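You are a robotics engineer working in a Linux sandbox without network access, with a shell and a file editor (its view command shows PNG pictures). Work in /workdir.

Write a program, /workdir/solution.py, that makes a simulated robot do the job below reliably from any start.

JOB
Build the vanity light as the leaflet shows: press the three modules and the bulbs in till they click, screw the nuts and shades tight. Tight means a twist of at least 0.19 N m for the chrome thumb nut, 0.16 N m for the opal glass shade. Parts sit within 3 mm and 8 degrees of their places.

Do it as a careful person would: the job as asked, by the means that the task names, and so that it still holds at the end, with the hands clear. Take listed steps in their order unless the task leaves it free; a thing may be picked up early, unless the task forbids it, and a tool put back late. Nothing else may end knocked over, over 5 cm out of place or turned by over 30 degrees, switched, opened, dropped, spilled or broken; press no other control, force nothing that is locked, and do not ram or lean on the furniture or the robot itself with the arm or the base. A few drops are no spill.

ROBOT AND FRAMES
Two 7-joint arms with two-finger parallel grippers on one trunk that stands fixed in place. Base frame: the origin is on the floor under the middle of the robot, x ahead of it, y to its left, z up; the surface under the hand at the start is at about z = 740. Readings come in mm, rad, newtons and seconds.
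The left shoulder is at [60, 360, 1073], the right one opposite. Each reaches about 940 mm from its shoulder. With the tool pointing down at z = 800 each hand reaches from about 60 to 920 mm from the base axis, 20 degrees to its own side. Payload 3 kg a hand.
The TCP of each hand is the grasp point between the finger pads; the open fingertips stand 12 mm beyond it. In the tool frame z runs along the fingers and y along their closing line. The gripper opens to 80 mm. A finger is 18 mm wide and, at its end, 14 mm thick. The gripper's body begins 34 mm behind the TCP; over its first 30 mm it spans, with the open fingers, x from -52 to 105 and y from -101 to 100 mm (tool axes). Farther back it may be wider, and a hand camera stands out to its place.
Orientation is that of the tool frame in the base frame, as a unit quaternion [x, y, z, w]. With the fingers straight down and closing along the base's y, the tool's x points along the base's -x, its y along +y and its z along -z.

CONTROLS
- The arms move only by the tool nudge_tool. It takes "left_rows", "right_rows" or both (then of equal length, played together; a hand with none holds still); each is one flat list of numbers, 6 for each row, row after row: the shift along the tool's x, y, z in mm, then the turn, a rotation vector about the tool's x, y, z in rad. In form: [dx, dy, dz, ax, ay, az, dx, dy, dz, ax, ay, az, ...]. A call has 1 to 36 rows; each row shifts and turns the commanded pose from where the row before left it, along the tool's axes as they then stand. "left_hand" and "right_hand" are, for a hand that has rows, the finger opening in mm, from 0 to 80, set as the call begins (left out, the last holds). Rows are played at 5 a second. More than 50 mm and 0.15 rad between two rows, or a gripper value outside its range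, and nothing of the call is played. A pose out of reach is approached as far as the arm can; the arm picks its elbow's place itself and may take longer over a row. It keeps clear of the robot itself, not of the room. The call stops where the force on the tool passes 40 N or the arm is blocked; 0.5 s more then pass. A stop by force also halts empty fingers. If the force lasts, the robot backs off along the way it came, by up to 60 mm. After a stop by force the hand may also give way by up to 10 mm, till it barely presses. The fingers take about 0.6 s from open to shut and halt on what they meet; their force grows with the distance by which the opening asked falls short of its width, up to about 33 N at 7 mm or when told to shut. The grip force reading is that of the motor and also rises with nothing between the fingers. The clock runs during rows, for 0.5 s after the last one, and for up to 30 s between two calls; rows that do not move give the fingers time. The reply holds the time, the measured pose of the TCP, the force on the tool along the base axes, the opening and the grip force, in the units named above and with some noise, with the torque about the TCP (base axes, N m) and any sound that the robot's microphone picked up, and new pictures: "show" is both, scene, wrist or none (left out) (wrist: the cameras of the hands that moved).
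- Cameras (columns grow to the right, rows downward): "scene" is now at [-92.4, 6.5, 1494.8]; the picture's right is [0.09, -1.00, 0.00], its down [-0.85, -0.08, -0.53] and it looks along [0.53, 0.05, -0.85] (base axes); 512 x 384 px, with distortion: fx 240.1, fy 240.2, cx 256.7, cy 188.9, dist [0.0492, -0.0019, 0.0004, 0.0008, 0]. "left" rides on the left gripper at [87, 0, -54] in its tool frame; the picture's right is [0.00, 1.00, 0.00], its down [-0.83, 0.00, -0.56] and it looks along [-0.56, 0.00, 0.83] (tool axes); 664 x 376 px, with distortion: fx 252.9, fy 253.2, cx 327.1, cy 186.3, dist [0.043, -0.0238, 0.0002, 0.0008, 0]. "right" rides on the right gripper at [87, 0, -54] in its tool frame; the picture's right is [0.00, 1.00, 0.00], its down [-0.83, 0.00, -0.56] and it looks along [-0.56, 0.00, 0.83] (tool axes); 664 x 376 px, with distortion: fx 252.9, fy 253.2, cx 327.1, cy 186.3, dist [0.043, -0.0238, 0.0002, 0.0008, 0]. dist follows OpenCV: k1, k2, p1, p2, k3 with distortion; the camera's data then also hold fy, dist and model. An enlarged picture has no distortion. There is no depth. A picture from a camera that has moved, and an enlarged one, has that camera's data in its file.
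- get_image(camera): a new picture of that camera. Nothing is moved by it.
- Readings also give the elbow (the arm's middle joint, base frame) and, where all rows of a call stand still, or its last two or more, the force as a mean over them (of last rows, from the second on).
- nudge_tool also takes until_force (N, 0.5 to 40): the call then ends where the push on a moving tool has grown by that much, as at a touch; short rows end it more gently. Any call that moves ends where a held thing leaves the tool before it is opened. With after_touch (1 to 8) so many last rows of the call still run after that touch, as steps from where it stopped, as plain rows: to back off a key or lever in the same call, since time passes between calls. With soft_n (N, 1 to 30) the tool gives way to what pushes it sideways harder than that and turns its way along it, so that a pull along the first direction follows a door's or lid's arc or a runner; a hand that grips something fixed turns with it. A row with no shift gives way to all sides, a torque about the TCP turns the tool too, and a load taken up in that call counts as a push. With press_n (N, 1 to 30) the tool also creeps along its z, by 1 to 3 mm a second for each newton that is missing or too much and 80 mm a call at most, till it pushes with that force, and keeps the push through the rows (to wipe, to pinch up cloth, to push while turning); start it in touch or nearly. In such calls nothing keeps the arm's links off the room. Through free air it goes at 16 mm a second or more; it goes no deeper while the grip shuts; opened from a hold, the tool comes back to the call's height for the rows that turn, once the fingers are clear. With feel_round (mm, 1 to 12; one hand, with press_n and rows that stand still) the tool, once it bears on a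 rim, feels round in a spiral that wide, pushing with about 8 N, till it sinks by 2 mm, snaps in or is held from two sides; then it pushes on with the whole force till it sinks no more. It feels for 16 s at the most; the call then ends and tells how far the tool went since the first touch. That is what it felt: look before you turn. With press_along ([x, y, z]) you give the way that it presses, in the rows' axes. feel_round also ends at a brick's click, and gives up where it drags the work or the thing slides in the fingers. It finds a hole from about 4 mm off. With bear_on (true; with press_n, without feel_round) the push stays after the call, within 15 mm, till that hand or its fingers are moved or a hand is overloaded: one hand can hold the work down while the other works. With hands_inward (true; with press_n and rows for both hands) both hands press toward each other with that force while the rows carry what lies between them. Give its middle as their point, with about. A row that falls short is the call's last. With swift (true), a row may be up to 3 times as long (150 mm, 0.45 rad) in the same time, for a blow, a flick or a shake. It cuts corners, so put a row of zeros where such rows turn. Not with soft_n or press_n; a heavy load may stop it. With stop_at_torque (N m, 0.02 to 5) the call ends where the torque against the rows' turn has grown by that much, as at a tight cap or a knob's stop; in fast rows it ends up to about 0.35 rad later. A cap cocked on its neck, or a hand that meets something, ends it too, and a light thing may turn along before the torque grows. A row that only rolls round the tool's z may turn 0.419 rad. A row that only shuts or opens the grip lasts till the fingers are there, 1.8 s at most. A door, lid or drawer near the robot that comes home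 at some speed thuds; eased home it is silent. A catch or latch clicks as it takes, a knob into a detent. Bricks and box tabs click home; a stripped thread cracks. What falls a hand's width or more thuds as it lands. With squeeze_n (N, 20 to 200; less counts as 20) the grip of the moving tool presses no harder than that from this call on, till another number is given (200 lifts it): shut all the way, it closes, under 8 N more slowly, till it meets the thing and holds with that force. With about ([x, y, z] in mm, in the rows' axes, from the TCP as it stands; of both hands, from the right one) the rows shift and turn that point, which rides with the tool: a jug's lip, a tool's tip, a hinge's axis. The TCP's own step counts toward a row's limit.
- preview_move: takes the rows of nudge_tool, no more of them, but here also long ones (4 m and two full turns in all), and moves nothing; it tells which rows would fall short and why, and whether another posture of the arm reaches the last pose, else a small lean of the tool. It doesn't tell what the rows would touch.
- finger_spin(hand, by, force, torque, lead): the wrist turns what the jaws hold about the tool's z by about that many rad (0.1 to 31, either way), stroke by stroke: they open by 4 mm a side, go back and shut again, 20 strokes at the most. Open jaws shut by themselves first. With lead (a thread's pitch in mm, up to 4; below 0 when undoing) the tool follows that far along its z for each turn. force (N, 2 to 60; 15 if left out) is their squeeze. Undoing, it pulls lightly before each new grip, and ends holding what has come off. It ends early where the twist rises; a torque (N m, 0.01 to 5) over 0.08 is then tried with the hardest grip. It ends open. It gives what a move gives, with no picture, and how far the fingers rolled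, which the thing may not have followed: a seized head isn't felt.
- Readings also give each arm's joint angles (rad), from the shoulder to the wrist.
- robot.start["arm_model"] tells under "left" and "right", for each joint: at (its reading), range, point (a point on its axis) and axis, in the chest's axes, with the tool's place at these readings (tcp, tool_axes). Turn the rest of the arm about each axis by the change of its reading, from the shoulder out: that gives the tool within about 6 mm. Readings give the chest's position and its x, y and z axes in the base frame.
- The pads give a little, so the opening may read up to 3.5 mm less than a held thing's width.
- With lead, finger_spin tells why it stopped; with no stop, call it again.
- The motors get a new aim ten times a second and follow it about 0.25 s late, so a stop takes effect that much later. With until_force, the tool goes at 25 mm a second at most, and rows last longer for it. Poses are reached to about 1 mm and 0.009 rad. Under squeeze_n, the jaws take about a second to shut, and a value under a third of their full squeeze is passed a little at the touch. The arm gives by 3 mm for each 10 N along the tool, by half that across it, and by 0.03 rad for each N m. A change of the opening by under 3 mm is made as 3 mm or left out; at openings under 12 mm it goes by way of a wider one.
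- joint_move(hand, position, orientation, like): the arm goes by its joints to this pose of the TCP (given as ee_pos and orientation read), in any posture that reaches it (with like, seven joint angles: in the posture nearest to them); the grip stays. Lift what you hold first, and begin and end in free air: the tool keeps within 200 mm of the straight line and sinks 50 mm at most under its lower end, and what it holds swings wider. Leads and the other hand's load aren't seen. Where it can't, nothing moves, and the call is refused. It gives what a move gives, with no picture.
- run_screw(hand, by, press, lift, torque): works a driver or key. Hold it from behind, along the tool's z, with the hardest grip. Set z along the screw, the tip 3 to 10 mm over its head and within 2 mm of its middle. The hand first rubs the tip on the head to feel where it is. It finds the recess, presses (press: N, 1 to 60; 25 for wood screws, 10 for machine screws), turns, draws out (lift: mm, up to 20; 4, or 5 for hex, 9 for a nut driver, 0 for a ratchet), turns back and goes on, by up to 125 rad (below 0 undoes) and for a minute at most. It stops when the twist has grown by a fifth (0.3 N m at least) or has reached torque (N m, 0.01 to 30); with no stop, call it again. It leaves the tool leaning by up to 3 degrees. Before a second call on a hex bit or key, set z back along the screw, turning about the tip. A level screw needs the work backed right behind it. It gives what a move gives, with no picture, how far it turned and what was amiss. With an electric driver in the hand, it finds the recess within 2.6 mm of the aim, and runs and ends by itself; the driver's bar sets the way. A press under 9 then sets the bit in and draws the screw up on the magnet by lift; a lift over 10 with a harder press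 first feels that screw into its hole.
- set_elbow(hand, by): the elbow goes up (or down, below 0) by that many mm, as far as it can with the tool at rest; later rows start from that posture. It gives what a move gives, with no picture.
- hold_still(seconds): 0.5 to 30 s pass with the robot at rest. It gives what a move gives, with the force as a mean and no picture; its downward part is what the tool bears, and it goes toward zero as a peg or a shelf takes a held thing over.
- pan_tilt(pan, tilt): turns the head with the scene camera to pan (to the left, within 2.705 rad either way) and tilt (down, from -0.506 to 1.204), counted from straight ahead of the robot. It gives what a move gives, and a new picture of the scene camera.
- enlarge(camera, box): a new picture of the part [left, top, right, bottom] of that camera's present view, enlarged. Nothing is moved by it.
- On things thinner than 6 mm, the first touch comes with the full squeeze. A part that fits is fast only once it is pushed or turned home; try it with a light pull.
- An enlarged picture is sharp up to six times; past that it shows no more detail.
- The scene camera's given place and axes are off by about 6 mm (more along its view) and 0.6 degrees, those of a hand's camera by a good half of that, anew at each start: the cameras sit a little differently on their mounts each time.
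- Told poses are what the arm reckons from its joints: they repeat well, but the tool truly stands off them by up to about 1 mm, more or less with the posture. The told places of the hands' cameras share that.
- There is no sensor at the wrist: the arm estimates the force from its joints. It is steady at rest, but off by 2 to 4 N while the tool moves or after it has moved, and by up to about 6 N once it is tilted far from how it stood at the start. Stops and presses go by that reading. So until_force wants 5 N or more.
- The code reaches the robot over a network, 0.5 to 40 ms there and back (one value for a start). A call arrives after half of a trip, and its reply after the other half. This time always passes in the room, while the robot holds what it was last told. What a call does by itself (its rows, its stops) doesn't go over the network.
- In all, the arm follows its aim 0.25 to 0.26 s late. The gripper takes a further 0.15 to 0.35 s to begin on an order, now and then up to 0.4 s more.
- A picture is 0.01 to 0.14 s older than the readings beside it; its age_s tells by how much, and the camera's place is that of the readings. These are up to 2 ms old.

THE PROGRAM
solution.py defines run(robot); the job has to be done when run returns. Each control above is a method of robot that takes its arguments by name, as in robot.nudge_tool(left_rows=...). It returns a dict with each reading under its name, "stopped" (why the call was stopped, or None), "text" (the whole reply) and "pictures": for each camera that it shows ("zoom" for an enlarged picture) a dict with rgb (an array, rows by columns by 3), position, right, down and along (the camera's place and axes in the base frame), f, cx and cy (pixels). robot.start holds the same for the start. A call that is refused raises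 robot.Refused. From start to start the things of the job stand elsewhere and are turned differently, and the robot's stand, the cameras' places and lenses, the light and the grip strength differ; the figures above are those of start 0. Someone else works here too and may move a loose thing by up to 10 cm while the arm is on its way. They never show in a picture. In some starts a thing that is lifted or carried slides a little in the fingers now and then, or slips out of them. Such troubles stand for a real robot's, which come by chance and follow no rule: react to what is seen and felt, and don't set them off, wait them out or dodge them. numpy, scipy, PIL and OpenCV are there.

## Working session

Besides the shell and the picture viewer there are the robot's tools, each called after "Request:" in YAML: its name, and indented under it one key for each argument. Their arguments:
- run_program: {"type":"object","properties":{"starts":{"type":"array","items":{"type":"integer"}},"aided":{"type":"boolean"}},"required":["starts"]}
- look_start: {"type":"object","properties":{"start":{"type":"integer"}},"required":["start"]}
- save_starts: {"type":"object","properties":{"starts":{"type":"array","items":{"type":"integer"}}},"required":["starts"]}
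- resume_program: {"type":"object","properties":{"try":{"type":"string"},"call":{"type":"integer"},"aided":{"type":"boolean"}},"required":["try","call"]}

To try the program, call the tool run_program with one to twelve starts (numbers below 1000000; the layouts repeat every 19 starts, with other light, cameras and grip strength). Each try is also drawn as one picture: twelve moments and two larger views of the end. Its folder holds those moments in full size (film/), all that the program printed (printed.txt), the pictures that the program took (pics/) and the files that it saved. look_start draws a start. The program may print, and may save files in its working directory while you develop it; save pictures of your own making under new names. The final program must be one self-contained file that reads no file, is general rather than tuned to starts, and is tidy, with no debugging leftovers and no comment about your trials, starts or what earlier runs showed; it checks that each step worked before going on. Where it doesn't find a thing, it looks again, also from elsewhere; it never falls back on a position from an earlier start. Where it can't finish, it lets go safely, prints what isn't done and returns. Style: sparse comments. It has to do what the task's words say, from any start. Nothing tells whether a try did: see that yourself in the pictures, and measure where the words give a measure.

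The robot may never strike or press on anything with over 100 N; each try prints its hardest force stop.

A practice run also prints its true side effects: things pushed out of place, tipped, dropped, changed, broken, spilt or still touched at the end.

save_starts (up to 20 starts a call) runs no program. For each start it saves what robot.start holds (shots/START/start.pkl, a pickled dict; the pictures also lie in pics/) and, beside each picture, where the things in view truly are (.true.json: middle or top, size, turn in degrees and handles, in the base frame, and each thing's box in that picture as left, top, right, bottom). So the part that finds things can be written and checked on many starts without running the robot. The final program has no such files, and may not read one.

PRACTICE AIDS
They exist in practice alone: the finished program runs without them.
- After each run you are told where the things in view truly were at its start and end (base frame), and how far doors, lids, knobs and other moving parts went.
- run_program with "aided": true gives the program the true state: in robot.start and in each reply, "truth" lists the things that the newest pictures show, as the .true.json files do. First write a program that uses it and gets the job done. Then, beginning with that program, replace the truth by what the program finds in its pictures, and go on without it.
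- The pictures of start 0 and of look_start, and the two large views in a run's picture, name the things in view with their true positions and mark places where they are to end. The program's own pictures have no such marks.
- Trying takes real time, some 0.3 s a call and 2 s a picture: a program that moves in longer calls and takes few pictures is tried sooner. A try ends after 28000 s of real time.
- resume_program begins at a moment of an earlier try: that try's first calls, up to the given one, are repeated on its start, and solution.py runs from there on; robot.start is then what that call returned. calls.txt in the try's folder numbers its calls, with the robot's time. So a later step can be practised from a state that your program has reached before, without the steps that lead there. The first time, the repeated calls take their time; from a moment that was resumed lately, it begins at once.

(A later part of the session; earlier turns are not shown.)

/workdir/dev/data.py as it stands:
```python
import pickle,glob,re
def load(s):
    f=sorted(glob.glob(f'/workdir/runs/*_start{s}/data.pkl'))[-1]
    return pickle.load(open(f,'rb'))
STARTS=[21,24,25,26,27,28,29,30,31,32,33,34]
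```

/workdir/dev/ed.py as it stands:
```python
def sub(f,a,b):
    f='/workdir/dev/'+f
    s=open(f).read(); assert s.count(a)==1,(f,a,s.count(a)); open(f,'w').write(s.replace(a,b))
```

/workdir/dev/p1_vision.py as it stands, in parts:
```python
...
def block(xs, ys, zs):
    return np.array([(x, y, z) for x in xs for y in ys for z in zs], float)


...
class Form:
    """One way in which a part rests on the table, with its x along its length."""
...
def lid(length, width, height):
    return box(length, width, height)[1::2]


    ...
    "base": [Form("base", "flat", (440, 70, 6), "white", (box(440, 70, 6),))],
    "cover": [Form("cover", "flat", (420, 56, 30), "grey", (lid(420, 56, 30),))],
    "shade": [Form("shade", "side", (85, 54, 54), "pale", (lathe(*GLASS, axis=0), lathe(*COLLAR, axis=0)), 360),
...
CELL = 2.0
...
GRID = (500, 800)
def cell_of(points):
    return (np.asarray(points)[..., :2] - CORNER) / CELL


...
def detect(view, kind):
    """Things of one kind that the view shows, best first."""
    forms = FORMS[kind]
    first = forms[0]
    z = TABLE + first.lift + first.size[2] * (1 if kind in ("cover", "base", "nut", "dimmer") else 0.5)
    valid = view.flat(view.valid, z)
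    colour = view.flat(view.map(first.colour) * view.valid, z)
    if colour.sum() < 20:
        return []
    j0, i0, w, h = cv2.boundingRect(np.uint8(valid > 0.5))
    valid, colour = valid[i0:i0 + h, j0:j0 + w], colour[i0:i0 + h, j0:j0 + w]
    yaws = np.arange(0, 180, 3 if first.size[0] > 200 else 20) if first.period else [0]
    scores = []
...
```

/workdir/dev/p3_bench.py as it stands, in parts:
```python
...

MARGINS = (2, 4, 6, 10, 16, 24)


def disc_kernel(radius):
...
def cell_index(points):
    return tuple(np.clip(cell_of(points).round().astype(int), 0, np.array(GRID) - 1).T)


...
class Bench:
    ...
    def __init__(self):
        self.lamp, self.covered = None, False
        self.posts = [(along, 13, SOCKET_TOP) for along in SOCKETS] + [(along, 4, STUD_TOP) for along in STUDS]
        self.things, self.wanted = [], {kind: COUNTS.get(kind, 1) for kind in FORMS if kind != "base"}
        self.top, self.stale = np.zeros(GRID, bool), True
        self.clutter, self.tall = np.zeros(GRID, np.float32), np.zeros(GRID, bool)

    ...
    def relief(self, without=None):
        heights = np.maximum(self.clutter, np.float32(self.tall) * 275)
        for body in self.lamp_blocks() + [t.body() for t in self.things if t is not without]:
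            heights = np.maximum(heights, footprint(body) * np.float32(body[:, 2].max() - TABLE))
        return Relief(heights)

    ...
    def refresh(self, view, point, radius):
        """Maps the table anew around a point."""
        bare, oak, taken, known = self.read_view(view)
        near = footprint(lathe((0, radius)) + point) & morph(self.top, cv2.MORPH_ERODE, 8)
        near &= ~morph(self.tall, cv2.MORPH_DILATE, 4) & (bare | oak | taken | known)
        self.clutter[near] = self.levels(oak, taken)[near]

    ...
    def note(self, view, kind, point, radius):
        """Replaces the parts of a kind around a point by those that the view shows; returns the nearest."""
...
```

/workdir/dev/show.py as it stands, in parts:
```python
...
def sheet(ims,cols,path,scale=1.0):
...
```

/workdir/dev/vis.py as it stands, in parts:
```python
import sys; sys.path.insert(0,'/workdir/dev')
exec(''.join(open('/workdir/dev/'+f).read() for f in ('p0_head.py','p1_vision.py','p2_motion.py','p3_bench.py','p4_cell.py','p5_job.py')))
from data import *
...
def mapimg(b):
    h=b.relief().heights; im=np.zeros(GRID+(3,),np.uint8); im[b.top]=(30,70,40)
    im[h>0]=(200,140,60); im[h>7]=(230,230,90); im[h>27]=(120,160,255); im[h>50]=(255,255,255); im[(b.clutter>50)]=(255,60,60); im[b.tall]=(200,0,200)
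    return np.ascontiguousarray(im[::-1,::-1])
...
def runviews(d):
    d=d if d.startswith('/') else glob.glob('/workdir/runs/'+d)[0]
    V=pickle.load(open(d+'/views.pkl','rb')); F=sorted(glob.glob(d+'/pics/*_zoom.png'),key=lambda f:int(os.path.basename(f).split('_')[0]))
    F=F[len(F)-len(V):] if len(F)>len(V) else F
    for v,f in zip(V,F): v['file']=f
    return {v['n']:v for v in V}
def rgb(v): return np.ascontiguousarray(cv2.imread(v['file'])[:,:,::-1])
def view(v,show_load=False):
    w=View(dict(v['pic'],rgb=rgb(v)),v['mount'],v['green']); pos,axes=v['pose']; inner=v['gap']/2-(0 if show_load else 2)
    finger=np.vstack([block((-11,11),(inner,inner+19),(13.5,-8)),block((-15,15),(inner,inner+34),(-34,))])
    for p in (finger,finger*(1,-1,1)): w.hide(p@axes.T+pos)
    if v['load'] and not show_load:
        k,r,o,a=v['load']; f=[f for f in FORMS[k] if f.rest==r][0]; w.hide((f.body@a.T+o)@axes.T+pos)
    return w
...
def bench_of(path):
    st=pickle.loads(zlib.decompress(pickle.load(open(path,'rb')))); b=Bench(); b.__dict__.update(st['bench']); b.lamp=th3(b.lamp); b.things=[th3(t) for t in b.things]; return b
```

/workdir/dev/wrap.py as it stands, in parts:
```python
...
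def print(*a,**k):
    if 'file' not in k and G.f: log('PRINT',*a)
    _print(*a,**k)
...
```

```bash
cd /workdir/dev; ./L 021_start1 'fit_shade' | grep -v "plan\|lamp\|=====" | head -40; echo; ./L 021_start2 'fit_nut' | grep "spin\|touch\|feel\|probe\|PRINT\|inhand" | head -16; grep -h SLID ../runs/021*/log.txt
```

```text
[559 t1103] sight left shade side [616.6 161.  767. ] yaw -64.6 sc 0.85 err [ 0.6 -2.   0. ] -0.6
[568 t1113] picked shade gap 53.4 offset [-20.9  -0.   10.6]
[579 t1132] sight left shade flat [761.7 279.5 782.5] yaw -1.8 sc 0.85 err [ 0.7 -2.5  0.5] 0.0
[587 t1141] picked shade gap 53.8 offset [-0.   0.  32.9]
[592 t1148]   inhand shade err [-0.9 -0.9  0.1] tilt 0 yaw 87.1 
[600 t1158]   inhand shade err [-0.7 -0.9 -0.8] tilt 0 yaw 88.1 
[600 t1158] touch left shade off [0.9 0.3 6.8] dyaw -0.03 yaw -1
[601 t1230] spin (18.972, True) [ 504.  -184.7  861.5] rose to the torque asked for None
[606 t1238] probe 0.6
[610 t1242] sight left shade side [612.  290.7 767. ] yaw 162.9 sc 0.85 err [-0.  -2.3  0. ] -0.1
[619 t1252] picked shade gap 53.4 offset [-17.4   0.   13.6]
[630 t1271] sight left shade flat [611.2 279.3 782.5] yaw -3.4 sc 0.89 err [ 1.2 -1.7  0.5] 0.0
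[638 t1279] picked shade gap 53.0 offset [ 0.   0.  32.7]
[643 t1284]   inhand shade err [ 0.  -0.6 -0.6] tilt 0 yaw 76.9 
[651 t1294]   inhand shade err [ 0.2 -0.2 -1.2] tilt 0 yaw 77.3 
[651 t1294] touch left shade off [0.1 0.6 7.2] dyaw 0.03 yaw -1
[652 t1365] spin (18.954, True) [505.4 -35.7 862.7] rose to the torque asked for None
[657 t1372] probe 0.7
[667 t1384] sight left shade side [429.4 432.6 767. ] yaw 82.7 sc 0.78 err [ 0.4 -1.4  0. ] 89.7
[676 t1395] picked shade gap 53.0 offset [-18.5   0.   14.4]
[686 t1409] sight left shade flat [429.5 428.7 782.5] yaw 1.1 sc 0.91 err [ 1.5 -1.3  0.5] 0.0
[694 t1418] picked shade gap 53.8 offset [-0.   0.  32.4]
[699 t1423]   inhand shade err [-0.4 -0.5  0.1] tilt 0 yaw -46.7 
[707 t1433]   inhand shade err [-0.7 -0.6 -0.2] tilt 0 yaw -46.7 
[707 t1433] touch left shade off [-0.   0.6  6.2] dyaw 0.03 yaw -1
[708 t1505] spin (18.71, True) [508.2 114.8 859.8] rose to the torque asked for None
[713 t1512] probe 0.6
[715 t1517] PRINT the vanity light is built
[715 t1517] END cpu 39

[251 t336]   inhand nut err [-0.6 -0.1  0.8] tilt 1 yaw -77.3 
[258 t344]   inhand nut err [-0.6  0.2  0.1] tilt 1 yaw -77.0 
[258 t344] touch right nut off [-0.4  0.5 13.9] dyaw 0.32 yaw -5
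[259 t347] feel [1.1, -1.3, -8.0] it sank and bears again, or is held from two sides []
[260 t410] spin (17.279, False) [647.2 -27.7 792.3] None None
[261 t471] spin (15.708, False) [646.9 -28.  790. ] None None
[262 t532] spin (11.292, True) [647.3 -27.7 788.6] rose to the torque asked for None
[267 t540] probe 0.8
[285 t559]   inhand nut err [ 1.4 -0.5  0.3] tilt 0 yaw -14.6 
[292 t567]   inhand nut err [ 0.5 -0.6  0.5] tilt 0 yaw -15.1 
[292 t567] touch left nut off [ 0.4 -0.   5.5] dyaw -0.12 yaw -5
[293 t631] spin (19.897, False) [660.2 120.8 792.1] None None
[294 t692] spin (15.708, False) [659.9 121.4 791. ] None None
[295 t760] spin (15.708, False) [658.7 122.9 792.3] None None
[296 t761] PRINT the nut did not come tight; trying again
[345 t808] PRINT the lamp's base is not in sight; trying again
[65 t88]   inhand dimmer err [-0.2 -0.6 -3.1] tilt 1 yaw 0.2 SLID
[72 t99]   inhand dimmer err [-0.4  0.3 -3. ] tilt 1 yaw -0.1 SLID
[363 t844]   inhand ring err [-1.6  0.3  3.9] tilt 14 yaw 61.7 SLID
```

```bash
cd /workdir/dev; ./L 021_start3 'fit_ring' | head -32; echo; ./L 021_start0 'fit_bulb' | grep -v "lamp" | head -52
```

```text
[306 t767] ===== fit_ring(-150.0,) cpu 30
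[311 t777] sight right ring flat [644.9 -47.1 753. ] yaw 1.2 sc 0.93 err [ 0.9 -0.1  0. ] 0.0
[312 t777] plan right [644.9 -47.1 762.5] y16 t0 open 60 room 6 ease 123 -> None
[320 t790] picked ring gap 41.2 offset [ 0.3 -0.  10. ]
[324 t793] lamp [540.7   8.2] 85.05 true ([541.0, 8.0, 768.0], -95.0)
[331 t802] touch right ring off [-0.5  0.1 -1.8] dyaw 0.37 yaw -5
[337 t812] probe -8.0
[337 t812] PRINT the ring does not lie on the cover; trying again
[343 t820] sight left ring flat [657.1  29.5 753. ] yaw 2.3 sc 0.92 err [1.1 1.5 0. ] 0.0
[344 t820] plan left [657.1  29.5 766.3] y17 t0 open 60 room 4 ease 105 -> None
[352 t832] picked ring gap 41.6 offset [ 0.2  0.  13.6]
[356 t835]   inhand ring err [-1.6  0.   0.5] tilt 0 yaw 62.8 
[356 t835] lamp [541.5   9.6] 84.62 true ([541.0, 8.0, 768.0], -95.0)
[363 t844]   inhand ring err [-1.6  0.3  3.9] tilt 14 yaw 61.7 SLID
[363 t844] touch left ring off [ 1.2 -1.   8.1] dyaw -0.35 yaw -5
[369 t853] probe 0.8
[369 t853] ===== fit_ring(0.0,) cpu 31
[372 t858] sight left ring flat [667.6 102.4 753. ] yaw 0.4 sc 0.87 err [0.6 1.4 0. ] 0.0
[372 t858] PRINT there is no room to grip the ring; trying again
[375 t859] sight left ring flat [667.7 102.7 753. ] yaw 0.5 sc 0.84 err [0.7 1.7 0. ] 0.0
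[375 t859] PRINT there is no room to grip the ring; trying again
[378 t860] sight left ring flat [667.9 102.8 753. ] yaw 0.2 sc 0.86 err [0.9 1.8 0. ] 0.0
[378 t860] PRINT there is no room to grip the ring; trying again
[381 t861] sight left ring flat [668.  102.6 753. ] yaw -9.9 sc 0.86 err [1.  1.6 0. ] 0.0
[381 t861] PRINT there is no room to grip the ring; trying again
[384 t862] sight left ring flat [667.8 102.6 753. ] yaw -7.5 sc 0.87 err [0.8 1.6 0. ] 0.0
[384 t862] PRINT there is no room to grip the ring; trying again
[387 t864] sight left ring flat [667.8 102.6 753. ] yaw -7.8 sc 0.87 err [0.8 1.6 0. ] 0.0
[387 t864] PRINT there is no room to grip the ring; trying again
[387 t864] ===== <lambda> cpu 33
[389 t869] PRINT not fitted: ring, ring, bulb, bulb, bulb, shade, shade, shade
[389 t869] END cpu 33

[385 t821] ===== fit_bulb(-150.0,) cpu 32
[392 t829] sight right bulb side [ 664.  -155.2  748.3] yaw 35.9 sc 0.76 err [-1.  -0.2  0.3] -0.1
[392 t829] PRINT there is no room to grip the bulb; trying again
[395 t836] sight right bulb side [ 465.9 -254.4  748.3] yaw 90.8 sc 0.81 err [-0.1 -0.4  0.3] -0.2
[396 t836] plan right [ 465.8 -246.4  754.1] y-89 t0 open 32.6 room 24 ease 27 -> None
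[403 t844] picked bulb gap 15.5 offset [-8.1  0.   5.8]
[407 t850]   inhand bulb err [-0.7  0.   0.2] tilt 126 yaw 0.0 
[407 t850] measure_bulb [-8.4  0.   5.6] -0.6 3.62 0.99
[421 t875]   inhand bulb err [-1.3  0.8 -0.7] tilt 3 yaw 0.1 
[428 t884]   inhand bulb err [-0.5  0.8 -0.1] tilt 2 yaw 0.0 
[428 t884] touch left bulb off [0.1 0.3 6.1] dyaw 0.32 yaw -87
[429 t886] feel [-0.6, 0.2, -5.4] it sank and bears again, or is held from two sides []
[435 t892] press True [ 557.4 -123.8  834.7] ['snap']
[437 t895] ===== fit_bulb(0.0,) cpu 34
[441 t904] unwind right
[447 t913] sight right bulb side [ 669.9 -326.9  748.3] yaw -107.4 sc 0.80 err [-0.1 -0.9  0.3] -0.4
[448 t913] plan right [ 667.5 -334.5  754.1] y73 t0 open 32.6 room 6 ease 176 -> None
[456 t923] picked bulb gap 15.8 offset [-8.5 -0.   5.8]
[460 t929]   inhand bulb err [ 1.5  0.6 -0.7] tilt 126 yaw -1.1 
[460 t929] measure_bulb [-9.   0.   5.7] 1.25 -48.37 0.86
[474 t955]   inhand bulb err [-1.5  0.5  0.8] tilt 1 yaw 0.9 
[481 t963]   inhand bulb err [-1.7 -0.1  1. ] tilt 1 yaw 0.9 
[481 t963] touch left bulb off [-0.2 -0.3  7. ] dyaw 0.22 yaw 41
[482 t980] feel [2.2, 2.3, -1.3] None []
[483 t996] feel [-7.5, -1.4, 0.7] None []
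[489 t1002] press False [553.7  28.  841.8] []
[490 t1019] feel [-1.5, -0.1, -0.2] None []
[497 t1026] press False [552.3  28.8 841.4] []
[498 t1029] PRINT the bulb did not click; trying again
[572 t1036] unwind left
[582 t1056] unwind right
[588 t1068] sight right bulb side [ 664.  -154.9  748.3] yaw 35.9 sc 0.76 err [-1.   0.1  0.3] -0.1
[588 t1068] PRINT there is no room to grip the bulb; trying again
[593 t1072] sight right bulb side [ 496.5 -289.5  748.3] yaw -18.1 sc 0.70 err [-0.5 -0.5  0.3] 86.9
[594 t1072] plan right [ 504.1 -292.   754.1] y162 t0 open 32.6 room 24 ease 149 -> None
[601 t1082] picked bulb gap 15.8 offset [-7.8 -0.   6. ]
[605 t1086]   inhand bulb err [-0.6  0.3  0.2] tilt 126 yaw -40.5 
[605 t1086] measure_bulb [-7.7  0.   6.2] 1.73 -88.08 0.71
[619 t1112]   inhand bulb err [-1.6  0.8 -0. ] tilt 1 yaw 26.0 
[626 t1119]   inhand bulb err [-0.5  0.9 -0.1] tilt 1 yaw 25.6 
[626 t1119] touch left bulb off [-0.2 -0.4  8.1] dyaw 0.21 yaw 1
[627 t1136] feel [0.4, 1.6, -1.4] None []
[628 t1153] feel [1.8, 4.4, -0.7] None []
[641 t1164] press False [560.4  32.7 830.4] []
[642 t1181] feel [1.0, 3.0, 0.1] None []
[649 t1188] press False [560.7  36.  830.5] []
[650 t1191] PRINT the bulb did not click; trying again
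[724 t1199] unwind left
[734 t1219] unwind right
[740 t1229] sight right bulb side [ 664.2 -155.2  748.3] yaw 35.8 sc 0.77 err [-0.8 -0.2  0.3] -0.2
[740 t1229] PRINT there is no room to grip the bulb; trying again
[745 t1234] sight right bulb side [ 489.8 -281.3  748.3] yaw 3.1 sc 0.66 err [-1.2 -0.3  0.3] -88.9
```

```bash
cd /workdir/dev; grep -n "force" ../runs/021_start3/log.txt | grep -v until_force | cut -c1-200 | head -5;  grep -B1 -A1 "F \[[^]]*[3-9][0-9]\.[0-9]\]" ../runs/021_start3/log.txt | cut -c1-190 | tail -12; ./D 021_start3 313 321; ls ../runs/021_start3/*.pkl | tr '\n' ' '; cat > t7.py <<'EOF'
from vis import *
ims=[]
for run,st,n,k in (('021_start3',369,372,'ring'),('021_start0',385,392,'bulb')):
    b=bench_of(f'/workdir/runs/{run}/state_{st}.pkl'); V=runviews(run); v=view(V[n]); p=V[n]['point']
    t=b.note(v,k,p,45); b.refresh(v,p,130); i,j=(np.array(GRID)-cell_of(p)).astype(int)
    ims+=[rgb(V[n]),cv2.resize(mapimg(b)[i-62:i+63,j-110:j+111],None,fx=3,fy=3,interpolation=0)]
V=runviews('021_start0'); ims+=[rgb(V[460]),rgb(V[605])]
sheet(ims,2,'/tmp/a.png',0.85)
EOF
python3 t7.py
```

```text
218:[251 t403]   . r finger [534.1, -67.2, 793.1] F [-0.3, -2.1, 0.8] g 38.9 0.0 q [ 1.   0.6 -0.4  2.1] {'by': 25.0, 'force': 15, 'torque': 0.3, 'lead': 1.0}  {'fingers rolled': 17.453, 'strokes': 7}
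220:[252 t467]   . r finger [534.4, -67.1, 791.9] F [1.5, -2.9, 1.4] g 38.9 0.0 q [ 1.   0.6 -0.4  2.1] {'by': 25.0, 'force': 15, 'torque': 0.3, 'lead': 1.0}  {'fingers rolled': 15.708, 'strokes': 6}
222:[253 t534]   . r finger [533.6, -68.2, 791.9] F [1.1, -2.5, 0.9] g 38.9 0.0 q [ 0.4  0.5  0.2 -0.3] {'by': 20.246075111026485, 'force': 15, 'torque': 0.3, 'lead': 1.0} the twist at the wrist rose 
264:[297 t651]   . l finger [548.5, 82.9, 790.2] F [-0.7, -0.2, 3.1] g 39.2 0.0 q [-0.3  0.8  0.8 -3.3] {'by': 25.0, 'force': 15, 'torque': 0.3, 'lead': 1.0}  {'fingers rolled': 20.071, 'strokes': 7}
266:[298 t693]   . l finger [548.3, 83.0, 788.7] F [-1.1, -1.0, 1.8] g 39.1 0.1 q [-0.2  0.7  0.7 -2.5] {'by': 25.0, 'force': 15, 'torque': 0.3, 'lead': 1.0} s are from after the stop); the commanded 
[314 t781]   . r [644.2, -47.3, 828.1] F [-1.0, -2.9, 1.1] g 59.8 0.0 q [0.4 0.7 0.  0.2] {'right_hand': 60.0}  
[315 t782]   . r [644.5, -47.7, 791.0] F [1.7, -3.2, 1.3] g 59.8 0.0 q [0.5 0.7 0.  0.2]   
[317 t784]   . r [645.1, -46.8, 770.3] F [0.2, -1.8, 0.4] g 59.8 0.0 q [0.5 0.8 0.  0.2] {'until_force': 7.0}  
[318 t785]   . r [645.1, -46.6, 763.0] F [1.0, -2.9, 1.3] g 59.8 0.0 q [0.4 0.8 0.  0.2] {'until_force': 7.0}  
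[319 t788]   . r [645.3, -47.4, 762.5] F [-0.3, -2.0, 0.5] g 41.8 0.2 q [0.4 0.8 0.  0.2] {'right_hand': 41.5}  
[320 t790]   . r [645.3, -47.4, 787.1] F [-0.1, -1.9, 0.7] g 41.2 0.1 q [0.4 0.8 0.  0.2]   
[320 t790] picked ring gap 41.2 offset [ 0.3 -0.  10. ]
../runs/021_start3/state_0.pkl ../runs/021_start3/state_151.pkl ../runs/021_start3/state_181.pkl ../runs/021_start3/state_209.pkl ../runs/021_start3/state_258.pkl ../runs/021_start3/state_306.pkl ../runs/021_start3/state_369.pkl ../runs/021_start3/state_387.pkl ../runs/021_start3/state_81.pkl ../runs/021_start3/views.pkl 
```

View /tmp/a.png

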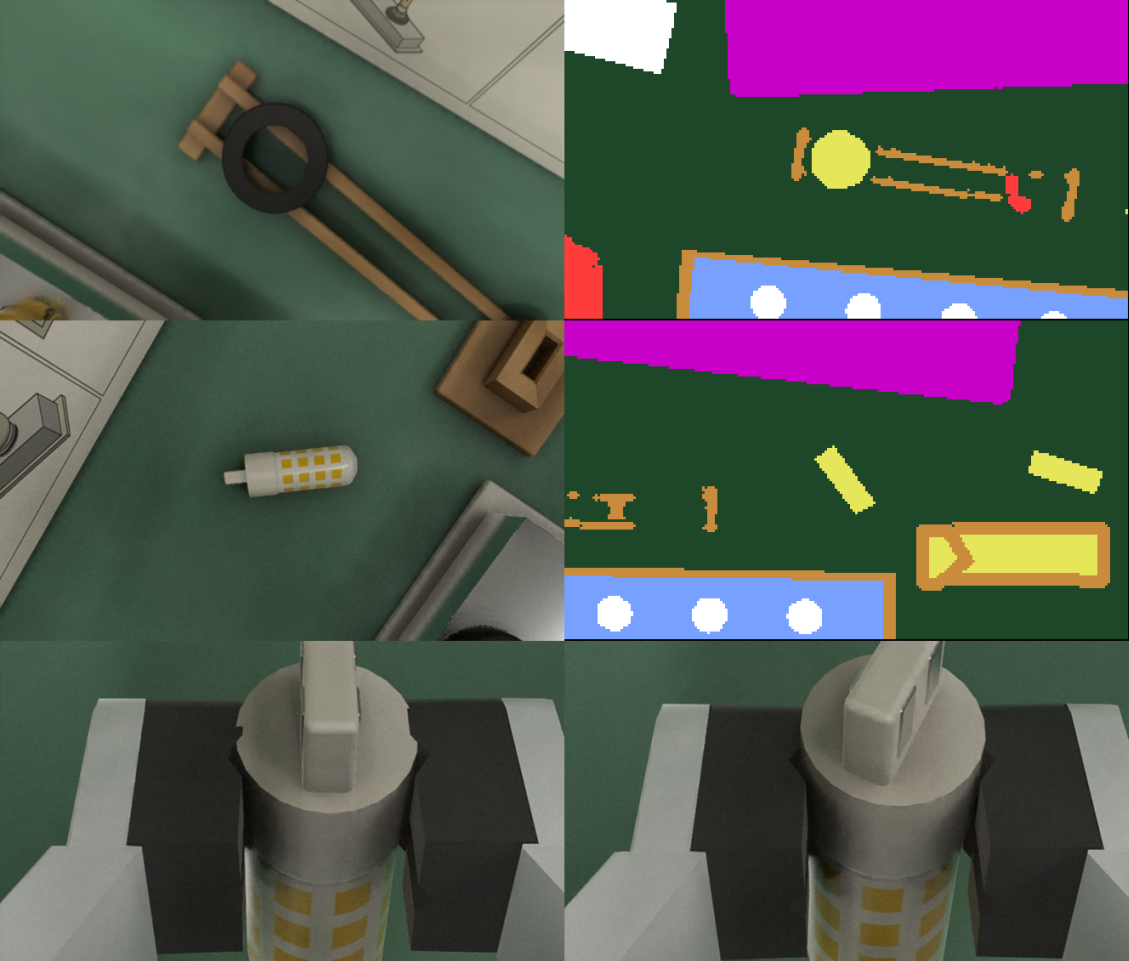

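```bash
cd /workdir/dev; cat > t8.py <<'EOF'
from vis import *
seen=set()
for d in sorted(glob.glob('/workdir/runs/021_start*')):
    V=runviews(d)
    for v in V.values():
        for t in v['truth']:
            if t['name'] in('leaflet',) and (d,t['name']) not in seen: seen.add((d,t['name'])); print(d[-7:],{k:x for k,x in t.items() if k!='box'})
V=runviews('021_start3'); ims=[rgb(V[n]) for n in list(V)[:6] if V[n]['point'][0]>600]
for n in list(V)[:6]: print(n,V[n]['point'])
im=cv2.imread('/workdir/runs/021_start3/film/11_869s.png')[:,:,::-1]; print(im.shape)
sheet(ims+[cv2.resize(im,(int(im.shape[1]*376/im.shape[0]),376))],2,'/tmp/a.png',0.85)
EOF
python3 t8.py; sed -n '/^\[296 /,/^\[299 /p' ../runs/021_start3/log.txt | cut -c1-600 | grep -v "^\[29[67]"; grep -c . ../runs/021_start3/calls.txt; grep -i "force\|stop" ../runs/021_start3/calls.txt | grep -v until | head -5 | cut -c1-250
```

```text
5 [700. 320. 740.]
8 [365. 320. 740.]
13 [ 365. -370.  740.]
16 [ 700. -370.  740.]
19 [700. -10. 740.]
22 [365. -10. 740.]
(400, 640, 3)
[298 t693]   . l finger [548.3, 83.0, 788.7] F [-1.1, -1.0, 1.8] g 39.1 0.1 q [-0.2  0.7  0.7 -2.5] {'by': 25.0, 'force': 15, 'torque': 0.3, 'lead': 1.0} s are from after the stop); the commanded pose is now the measured one {'fingers rolled': 9.425, 'strokes': 4}
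[298 t693] spin (9.425, False) [548.3  83.  788.7] the force on the tool passed its limit at 40 N (the readings are from after the stop); the commanded pose is now the measured one None
[299 t701]   . l finger [548.1, 84.1, 788.7] F [-1.3, -0.5, 0.8] g 39.4 0.0 q [-0.2  0.7  0.7 -2.6] {'by': 23.911075111026484, 'force': 15, 'torque': 0.3, 'lead': 1.0} s are from after the stop); the commanded pose is now the measured one {'fingers rolled': 0.873, 'strokes': 1}
389
```

View /tmp/a.png

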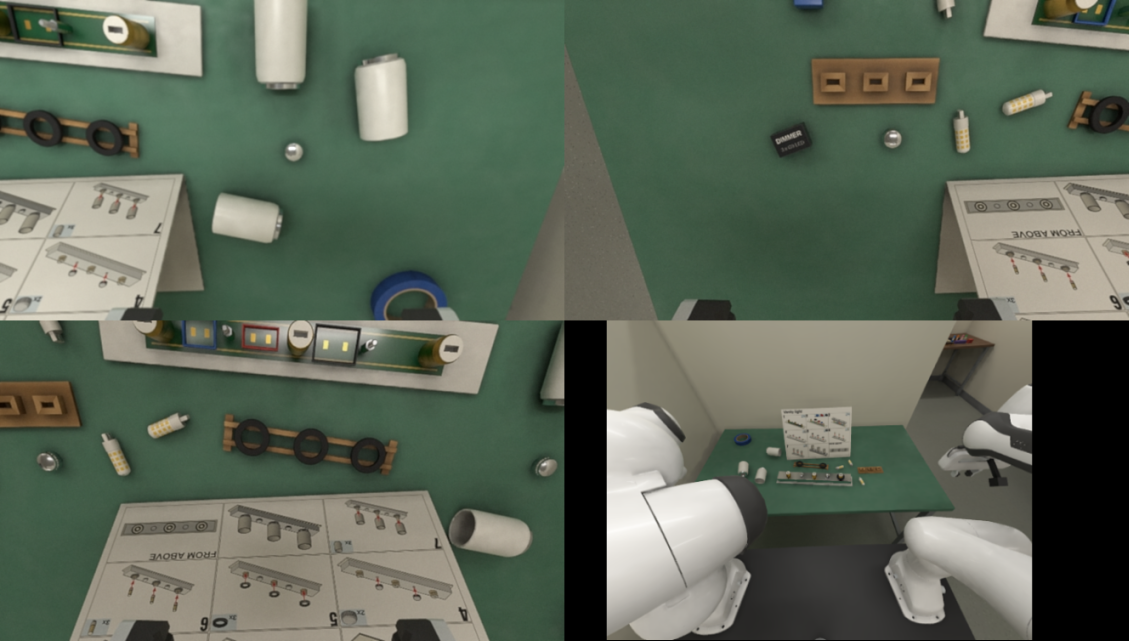

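```bash
cd /workdir; grep -l leaflet shots/*/pics/*.true.json | head -1 | xargs -I{} python3 -c "
import json;d=json.load(open('{}'));d=d['things'] if isinstance(d,dict) else d
print([t for t in d if 'leaflet' in t['name']])"; cat > solution.py <<'EOF'
import numpy as np
def run(robot):
    def show(r): print(r['t'],r['left_ee_pos'],r['left_force'],r['left_ft_torque'],r.get('fingers rolled'),r.get('strokes'),(r['stopped'] or '')[:200],r.get('heard'))
    show(robot.nudge_tool(left_rows=[0,0,-2,0,0,0]))
    for by,f,t in ((8,30,0.3),(4,30,0.3),(4,15,0.3),(4,45,0.3),(4,45,0.45),(4,45,0.6),(4,45,0.75)):
        print(by,f,t,end=': '); show(robot.finger_spin(hand='left',by=by,force=f,torque=t,lead=1.0))
EOF
```

```text
(no output)
```

Request:
resume_program:
  try: "021_start2"
  call: 294

```text
start 2: the program ran to its end; ended at 862 s after 8 calls; force stops 0; side effects: none; picture: runs/022_start2/film.png
truly, at the start (base frame, mm): lamp base middle [656.0, 48.0, 768.0], turned -95.0 degrees; chrome cover middle [534.0, 77.0, 755.0], turned -95.0 degrees; black seal ring middle [760.0, 122.0, 753.0], turned -86.0 degrees; black seal ring middle [765.0, 48.0, 753.0], turned -86.0 degrees; black seal ring middle [770.0, -26.0, 753.0], turned -86.0 degrees; black dimmer module middle [523.0, -197.0, 750.0], turned -179.0 degrees; red fuse carrier middle [496.0, -361.0, 748.0], turned -51.0 degrees; blue terminal block middle [817.0, -277.0, 749.0], turned -111.0 degrees; chrome thumb nut middle [793.0, -168.0, 748.0], turned 68.0 degrees; chrome thumb nut middle [590.0, 355.0, 748.0], turned 157.0 degrees; capsule bulb middle [439.0, -125.0, 748.0], turned -107.0 degrees; capsule bulb middle [588.0, -251.0, 748.0], turned -96.0 degrees; capsule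 bulb middle [444.0, -180.0, 748.0], turned 54.0 degrees; opal glass shade middle [688.0, 354.0, 767.0], turned -12.0 degrees; opal glass shade middle [507.0, 380.0, 767.0], turned 153.0 degrees; opal glass shade middle [845.0, 381.0, 767.0], turned -19.0 degrees
truly, at the end (base frame, mm): lamp base middle [654.0, 47.0, 768.0], turned -95.0 degrees; chrome cover middle [653.0, 47.0, 761.0], turned -95.0 degrees; black seal ring middle [760.0, 122.0, 753.0], turned -86.0 degrees; black seal ring middle [765.0, 48.0, 753.0], turned -86.0 degrees; black seal ring middle [770.0, -26.0, 753.0], turned -86.0 degrees; blue terminal block middle [644.0, -62.0, 757.0], turned -95.0 degrees; chrome thumb nut middle [647.0, -28.0, 784.0], turned 83.0 degrees; chrome thumb nut middle [660.0, 122.0, 784.0], turned 139.0 degrees; capsule bulb middle [439.0, -125.0, 748.0], turned -107.0 degrees; capsule bulb middle [588.0, -251.0, 748.0], turned -96.0 degrees; capsule bulb middle [444.0, -180.0, 748.0], turned 54.0 degrees; opal glass shade middle [688.0, 354.0, 767.0], turned -12.0 degrees; opal glass shade middle [507.0, 380.0, 767.0], turned 153.0 degrees; opal glass shade middle [845.0, 381.0, 767.0], turned -19.0 degrees; oak seal rest middle [765.0, 48.0, 744.0], turned -86.0 degrees; leaflet middle [942.0, 24.0, 873.0], turned -93.0 degrees
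693.3 [659.7, 121.3, 793.2] [0.2, -2.0, 0.8] [0.23, -0.02, -0.13] None None  None
8 30 0.3: 717.3 [660.0, 121.6, 793.5] [0.1, -1.3, -0.2] [0.1, 0.01, 0.03] 2.339 3 the twist at the wrist rose to the torque asked for None
4 30 0.3: 738.2 [660.1, 121.4, 794.1] [-0.8, -2.4, 1.7] [0.33, 0.0, 0.02] 3.997 3  None
4 15 0.3: 758.3 [660.2, 121.3, 794.6] [0.2, -1.3, 0.2] [0.15, 0.03, 0.02] 3.997 2  None
4 45 0.3: 787.6 [660.2, 122.1, 795.2] [-0.8, -2.4, 0.1] [0.23, -0.09, -0.02] 3.997 3  None
4 45 0.45: 815.9 [660.2, 121.7, 795.1] [-0.3, -2.2, 1.0] [0.23, 0.06, -0.02] 3.997 4  None
4 45 0.6: 834.5 [659.2, 121.9, 795.9] [-1.9, -2.9, 0.0] [0.35, -0.18, -0.13] 3.997 2  None
4 45 0.75: 862.1 [659.5, 122.5, 796.4] [-1.1, -2.1, -1.6] [0.24, -0.08, -0.05] 3.997 3  None
```

```bash
cd /workdir; cat > solution.py <<'EOF'
import numpy as np, cv2
def run(robot):
    def roll(a,n,**k): return robot.nudge_tool(left_rows=[0,0,0,0,0,a]*n,**k)
    r=roll(0,1); print(r['left_joint angles'],r['left_ee_pos'])
    r=robot.finger_spin(hand='left',by=8,force=30,torque=0.25,lead=1.0); print(r['stopped'],r['fingers rolled'],r['left_ee_pos'],r['left_joint angles'])
    for z,gap in ((791,39),(790,0),(792,0),(794,0),(790,0)):
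        r=roll(0,3,left_hand=39)
        q=r['left_joint angles'][6]
        n=int(abs(q-1.0)/0.14)+1
        r=roll(-(1.0-q)/n,n)
        r=robot.nudge_tool(left_rows=[0,0,r['left_ee_pos'][2]-z,0,0,0,0,0,0,0,0,0])
        r=roll(0,6,left_hand=gap); T=[r['left_ft_torque'][2]]
        for i in range(7):
            r=roll(0.04,2); T.append(r['left_ft_torque'][2])
        print(r['left_ee_pos'],r['left_finger_gap'],r['left_grip_force'],r['left_force'],T,r['left_joint angles'][6],r.get('heard'))
    robot.enlarge(camera='left',box=[240,150,420,330])
    roll(0,3,left_hand=60); robot.enlarge(camera='left',box=[240,150,420,330])
EOF
```

```text
(no output)
```

Request:
resume_program:
  try: "021_start2"
  call: 294

```text
start 2: the program ran to its end; ended at 784 s after 60 calls; force stops 0; side effects: none; picture: runs/023_start2/film.png
truly, at the start (base frame, mm): lamp base middle [656.0, 48.0, 768.0], turned -95.0 degrees; chrome cover middle [534.0, 77.0, 755.0], turned -95.0 degrees; black seal ring middle [760.0, 122.0, 753.0], turned -86.0 degrees; black seal ring middle [765.0, 48.0, 753.0], turned -86.0 degrees; black seal ring middle [770.0, -26.0, 753.0], turned -86.0 degrees; black dimmer module middle [523.0, -197.0, 750.0], turned -179.0 degrees; red fuse carrier middle [496.0, -361.0, 748.0], turned -51.0 degrees; blue terminal block middle [817.0, -277.0, 749.0], turned -111.0 degrees; chrome thumb nut middle [793.0, -168.0, 748.0], turned 68.0 degrees; chrome thumb nut middle [590.0, 355.0, 748.0], turned 157.0 degrees; capsule bulb middle [439.0, -125.0, 748.0], turned -107.0 degrees; capsule bulb middle [588.0, -251.0, 748.0], turned -96.0 degrees; capsule bulb middle [444.0, -180.0, 748.0], turned 54.0 degrees; opal glass shade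 middle [688.0, 354.0, 767.0], turned -12.0 degrees; opal glass shade middle [507.0, 380.0, 767.0], turned 153.0 degrees; opal glass shade middle [845.0, 381.0, 767.0], turned -19.0 degrees
truly, at the end (base frame, mm): lamp base middle [653.0, 47.0, 768.0], turned -95.0 degrees; chrome cover middle [653.0, 47.0, 761.0], turned -95.0 degrees; black seal ring middle [760.0, 122.0, 753.0], turned -86.0 degrees; black seal ring middle [765.0, 48.0, 753.0], turned -86.0 degrees; black seal ring middle [770.0, -26.0, 753.0], turned -86.0 degrees; chrome thumb nut middle [647.0, -28.0, 784.0], turned 83.0 degrees; chrome thumb nut middle [660.0, 122.0, 784.0], turned 141.0 degrees; capsule bulb middle [439.0, -125.0, 748.0], turned -107.0 degrees; capsule bulb middle [588.0, -251.0, 748.0], turned -96.0 degrees; capsule bulb middle [444.0, -180.0, 748.0], turned 54.0 degrees; opal glass shade middle [688.0, 354.0, 767.0], turned -12.0 degrees; opal glass shade middle [507.0, 380.0, 767.0], turned 153.0 degrees; opal glass shade middle [845.0, 381.0, 767.0], turned -19.0 degrees; oak seal rest middle [765.0, 48.0, 744.0], turned -86.0 degrees; leaflet middle [942.0, 24.0, 873.0], turned -93.0 degrees; oak bulb rack middle [705.0, -285.0, 748.0], turned -90.0 degrees
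[-0.297, 0.902, 0.747, 1.772, -0.836, 0.806, -3.419] [660.0, 121.6, 791.1]
the twist at the wrist rose to the torque asked for 2.356 [659.2, 121.2, 791.0] [-0.051, 0.77, 0.456, 1.803, -0.518, 0.684, -1.773]
[659.4, 121.9, 791.2] 38.7 0.0 [-0.4, -1.7, -0.4] [0.05, -0.07, -0.01, -0.02, -0.07, -0.03, 0.02, 0.01] 0.155 None
[659.6, 121.5, 789.9] 24.9 30.7 [0.5, -1.6, 0.9] [0.03, 0.28, 0.19, 0.02, 0.05, 0.16, 0.32, 0.29] 0.41 None
[659.7, 121.5, 791.3] 24.6 30.3 [-0.5, -3.2, -0.9] [0.04, 0.34, 0.13, 0.13, 0.16, -0.08, 0.2, 0.28] 0.445 None
[659.4, 121.4, 793.8] 24.4 31.1 [-1.5, -2.3, 0.2] [-0.02, 0.27, 0.18, 0.3, 0.19, 0.17, 0.07, 0.25] 0.447 None
[659.2, 121.5, 790.0] 24.6 30.9 [-0.8, -1.2, 0.7] [0.25, 0.33, 0.4, 0.13, 0.23, 0.06, 0.09, 0.39] 0.45 None
```

```bash
cd /workdir/dev; python3 - <<'EOF'
from ed import sub
sub('p3_bench.py','''        heights = np.maximum(self.clutter, np.float32(self.tall) * 275)
''','''        depth = np.cumsum(cv2.dilate(np.uint8(self.tall), np.ones((1, 41), np.uint8)), 0, np.float32) * CELL
        tent = np.minimum(15 + TENT_SLOPE * depth, TENT_HEIGHT)
        heights = np.where(self.tall, tent, self.clutter)
''')
sub('p3_bench.py','''MARGINS = (2, 4, 6, 10, 16, 24)
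''','''MARGINS = (2, 4, 6, 10, 16, 24)
TENT_SLOPE, TENT_HEIGHT = 3.2, 275
''')
sub('p1_vision.py','''    "cover": [Form(''','''    "lamp": [Form("lamp", "flat", (440, 70, 6), "grey",
                  (np.vstack([lid(440, 70, 6), block((-210, 210), (-28, 28), (33,))]),))],
    "cover": [Form(''')
sub('p3_bench.py','if kind != "base"}','if kind not in ("base", "lamp")}')
sub('p1_vision.py','("cover", "base", "nut", "dimmer")','("cover", "base", "lamp", "nut", "dimmer")')
EOF
cat > t8.py <<'EOF'
from vis import *
V=runviews('021_start2'); ims=[]
for n,v in V.items():
    if n>296 and 'overview' in v['tag']:
        w=view(v); f=detect(w,'lamp'); print(n,[(t.pos,round(t.yaw,1),round(t.score,2)) for t in f])
for run,st,lf in (('021_start0',385,(841,-84)),('021_start2',None,(942,24))):
    fs=sorted(glob.glob(f'/workdir/runs/{run}/state_*.pkl'),key=lambda f:int(f.split('_')[-1][:-4]))
    b=bench_of(fs[2]); i,j=cell_index(np.array(lf)); col=np.nonzero(b.tall[:,j])[0]; print('front',col[0]*2+100,'back',col[-1]*2+100,lf,b.relief().heights[col[0]:col[0]+60:10,j])
EOF
python3 t8.py
```

```text
328 [(array([662.68, 166.02, 743.  ]), np.float64(85.3), 0.64)]
331 [(array([380.26, 175.37, 743.  ]), np.float64(90.2), 0.45), (array([378.99, 580.83, 743.  ]), np.float64(89.9), 0.41)]
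336 [(array([ 379.83, -179.26,  743.  ]), np.float64(89.7), 0.43), (array([ 378.94, -415.49,  743.  ]), np.float64(89.9), 0.4)]
339 []
342 [(array([652.68,  46.88, 743.  ]), np.float64(84.6), 0.9), (array([674.72, 277.45, 743.  ]), np.float64(84.3), 0.43)]
345 [(array([380.18, 191.26, 743.  ]), np.float64(89.6), 0.46), (array([ 378.7 , -106.54,  743.  ]), np.float64(89.8), 0.43)]
368 [(array([652.88,  47.27, 743.  ]), np.float64(85.3), 0.72)]
371 [(array([389.11,  41.89, 743.  ]), np.float64(90.3), 0.4), (array([387.59, 486.01, 743.  ]), np.float64(90.0), 0.37)]
376 [(array([ 388.45, -409.95,  743.  ]), np.float64(89.9), 0.42)]
379 [(array([ 744.01, -680.88,  743.  ]), np.float64(-0.3), 0.46)]
382 [(array([653.19,  46.66, 743.  ]), np.float64(84.6), 0.83)]
385 [(array([389.54, 122.  , 743.  ]), np.float64(89.6), 0.42), (array([ 387.41, -228.89,  743.  ]), np.float64(89.7), 0.41)]
390 [(array([655.84,  80.01, 743.  ]), np.float64(85.2), 0.61)]
393 [(array([384.81, 515.29, 743.  ]), np.float64(90.0), 0.44), (array([386.36,  84.51, 743.  ]), np.float64(90.3), 0.38)]
398 [(array([ 385.02, -414.43,  743.  ]), np.float64(89.9), 0.42), (array([ 386.08, -177.32,  743.  ]), np.float64(89.6), 0.39)]
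401 [(array([ 742.01, -680.39,  743.  ]), np.float64(-0.3), 0.38)]
404 [(array([652.57,  47.41, 743.  ]), np.float64(84.6), 0.78)]
407 [(array([385.91, 108.4 , 743.  ]), np.float64(89.6), 0.44), (array([ 384.44, -159.9 ,  743.  ]), np.float64(89.7), 0.42)]
412 [(array([662.45, 165.26, 743.  ]), np.float64(85.3), 0.64)]
415 [(array([380.83, 170.47, 743.  ]), np.float64(90.3), 0.44), (array([379.59, 574.92, 743.  ]), np.float64(89.9), 0.41)]
420 [(array([ 380.17, -166.09,  743.  ]), np.float64(89.7), 0.43), (array([ 379.3 , -416.26,  743.  ]), np.float64(89.9), 0.4)]
423 []
426 [(array([652.3 ,  47.64, 743.  ]), np.float64(84.6), 0.91), (array([674.4 , 280.03, 743.  ]), np.float64(84.4), 0.43)]
429 [(array([380.29, 187.78, 743.  ]), np.float64(89.6), 0.46), (array([ 378.81, -103.31,  743.  ]), np.float64(89.8), 0.43)]
434 [(array([652.82,  47.03, 743.  ]), np.float64(85.3), 0.74)]
437 [(array([387.88, 402.  , 743.  ]), np.float64(90.0), 0.44), (array([389.19,  40.27, 743.  ]), np.float64(90.3), 0.39)]
442 [(array([ 388.62, -410.67,  743.  ]), np.float64(89.9), 0.42)]
445 [(array([ 746.  , -681.24,  743.  ]), np.float64(-0.3), 0.46)]
450 [(array([653.24,  46.59, 743.  ]), np.float64(84.6), 0.83)]
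453 [(array([389.19, 121.96, 743.  ]), np.float64(89.6), 0.42), (array([ 387.26, -226.71,  743.  ]), np.float64(89.8), 0.41)]
front 746 back 968 (841, -84) [ 34.2  98.2 162.2 226.2 275.  275. ]
front 848 back 962 (942, 24) [ 27.8  91.8 155.8 219.8 275.  275. ]
```

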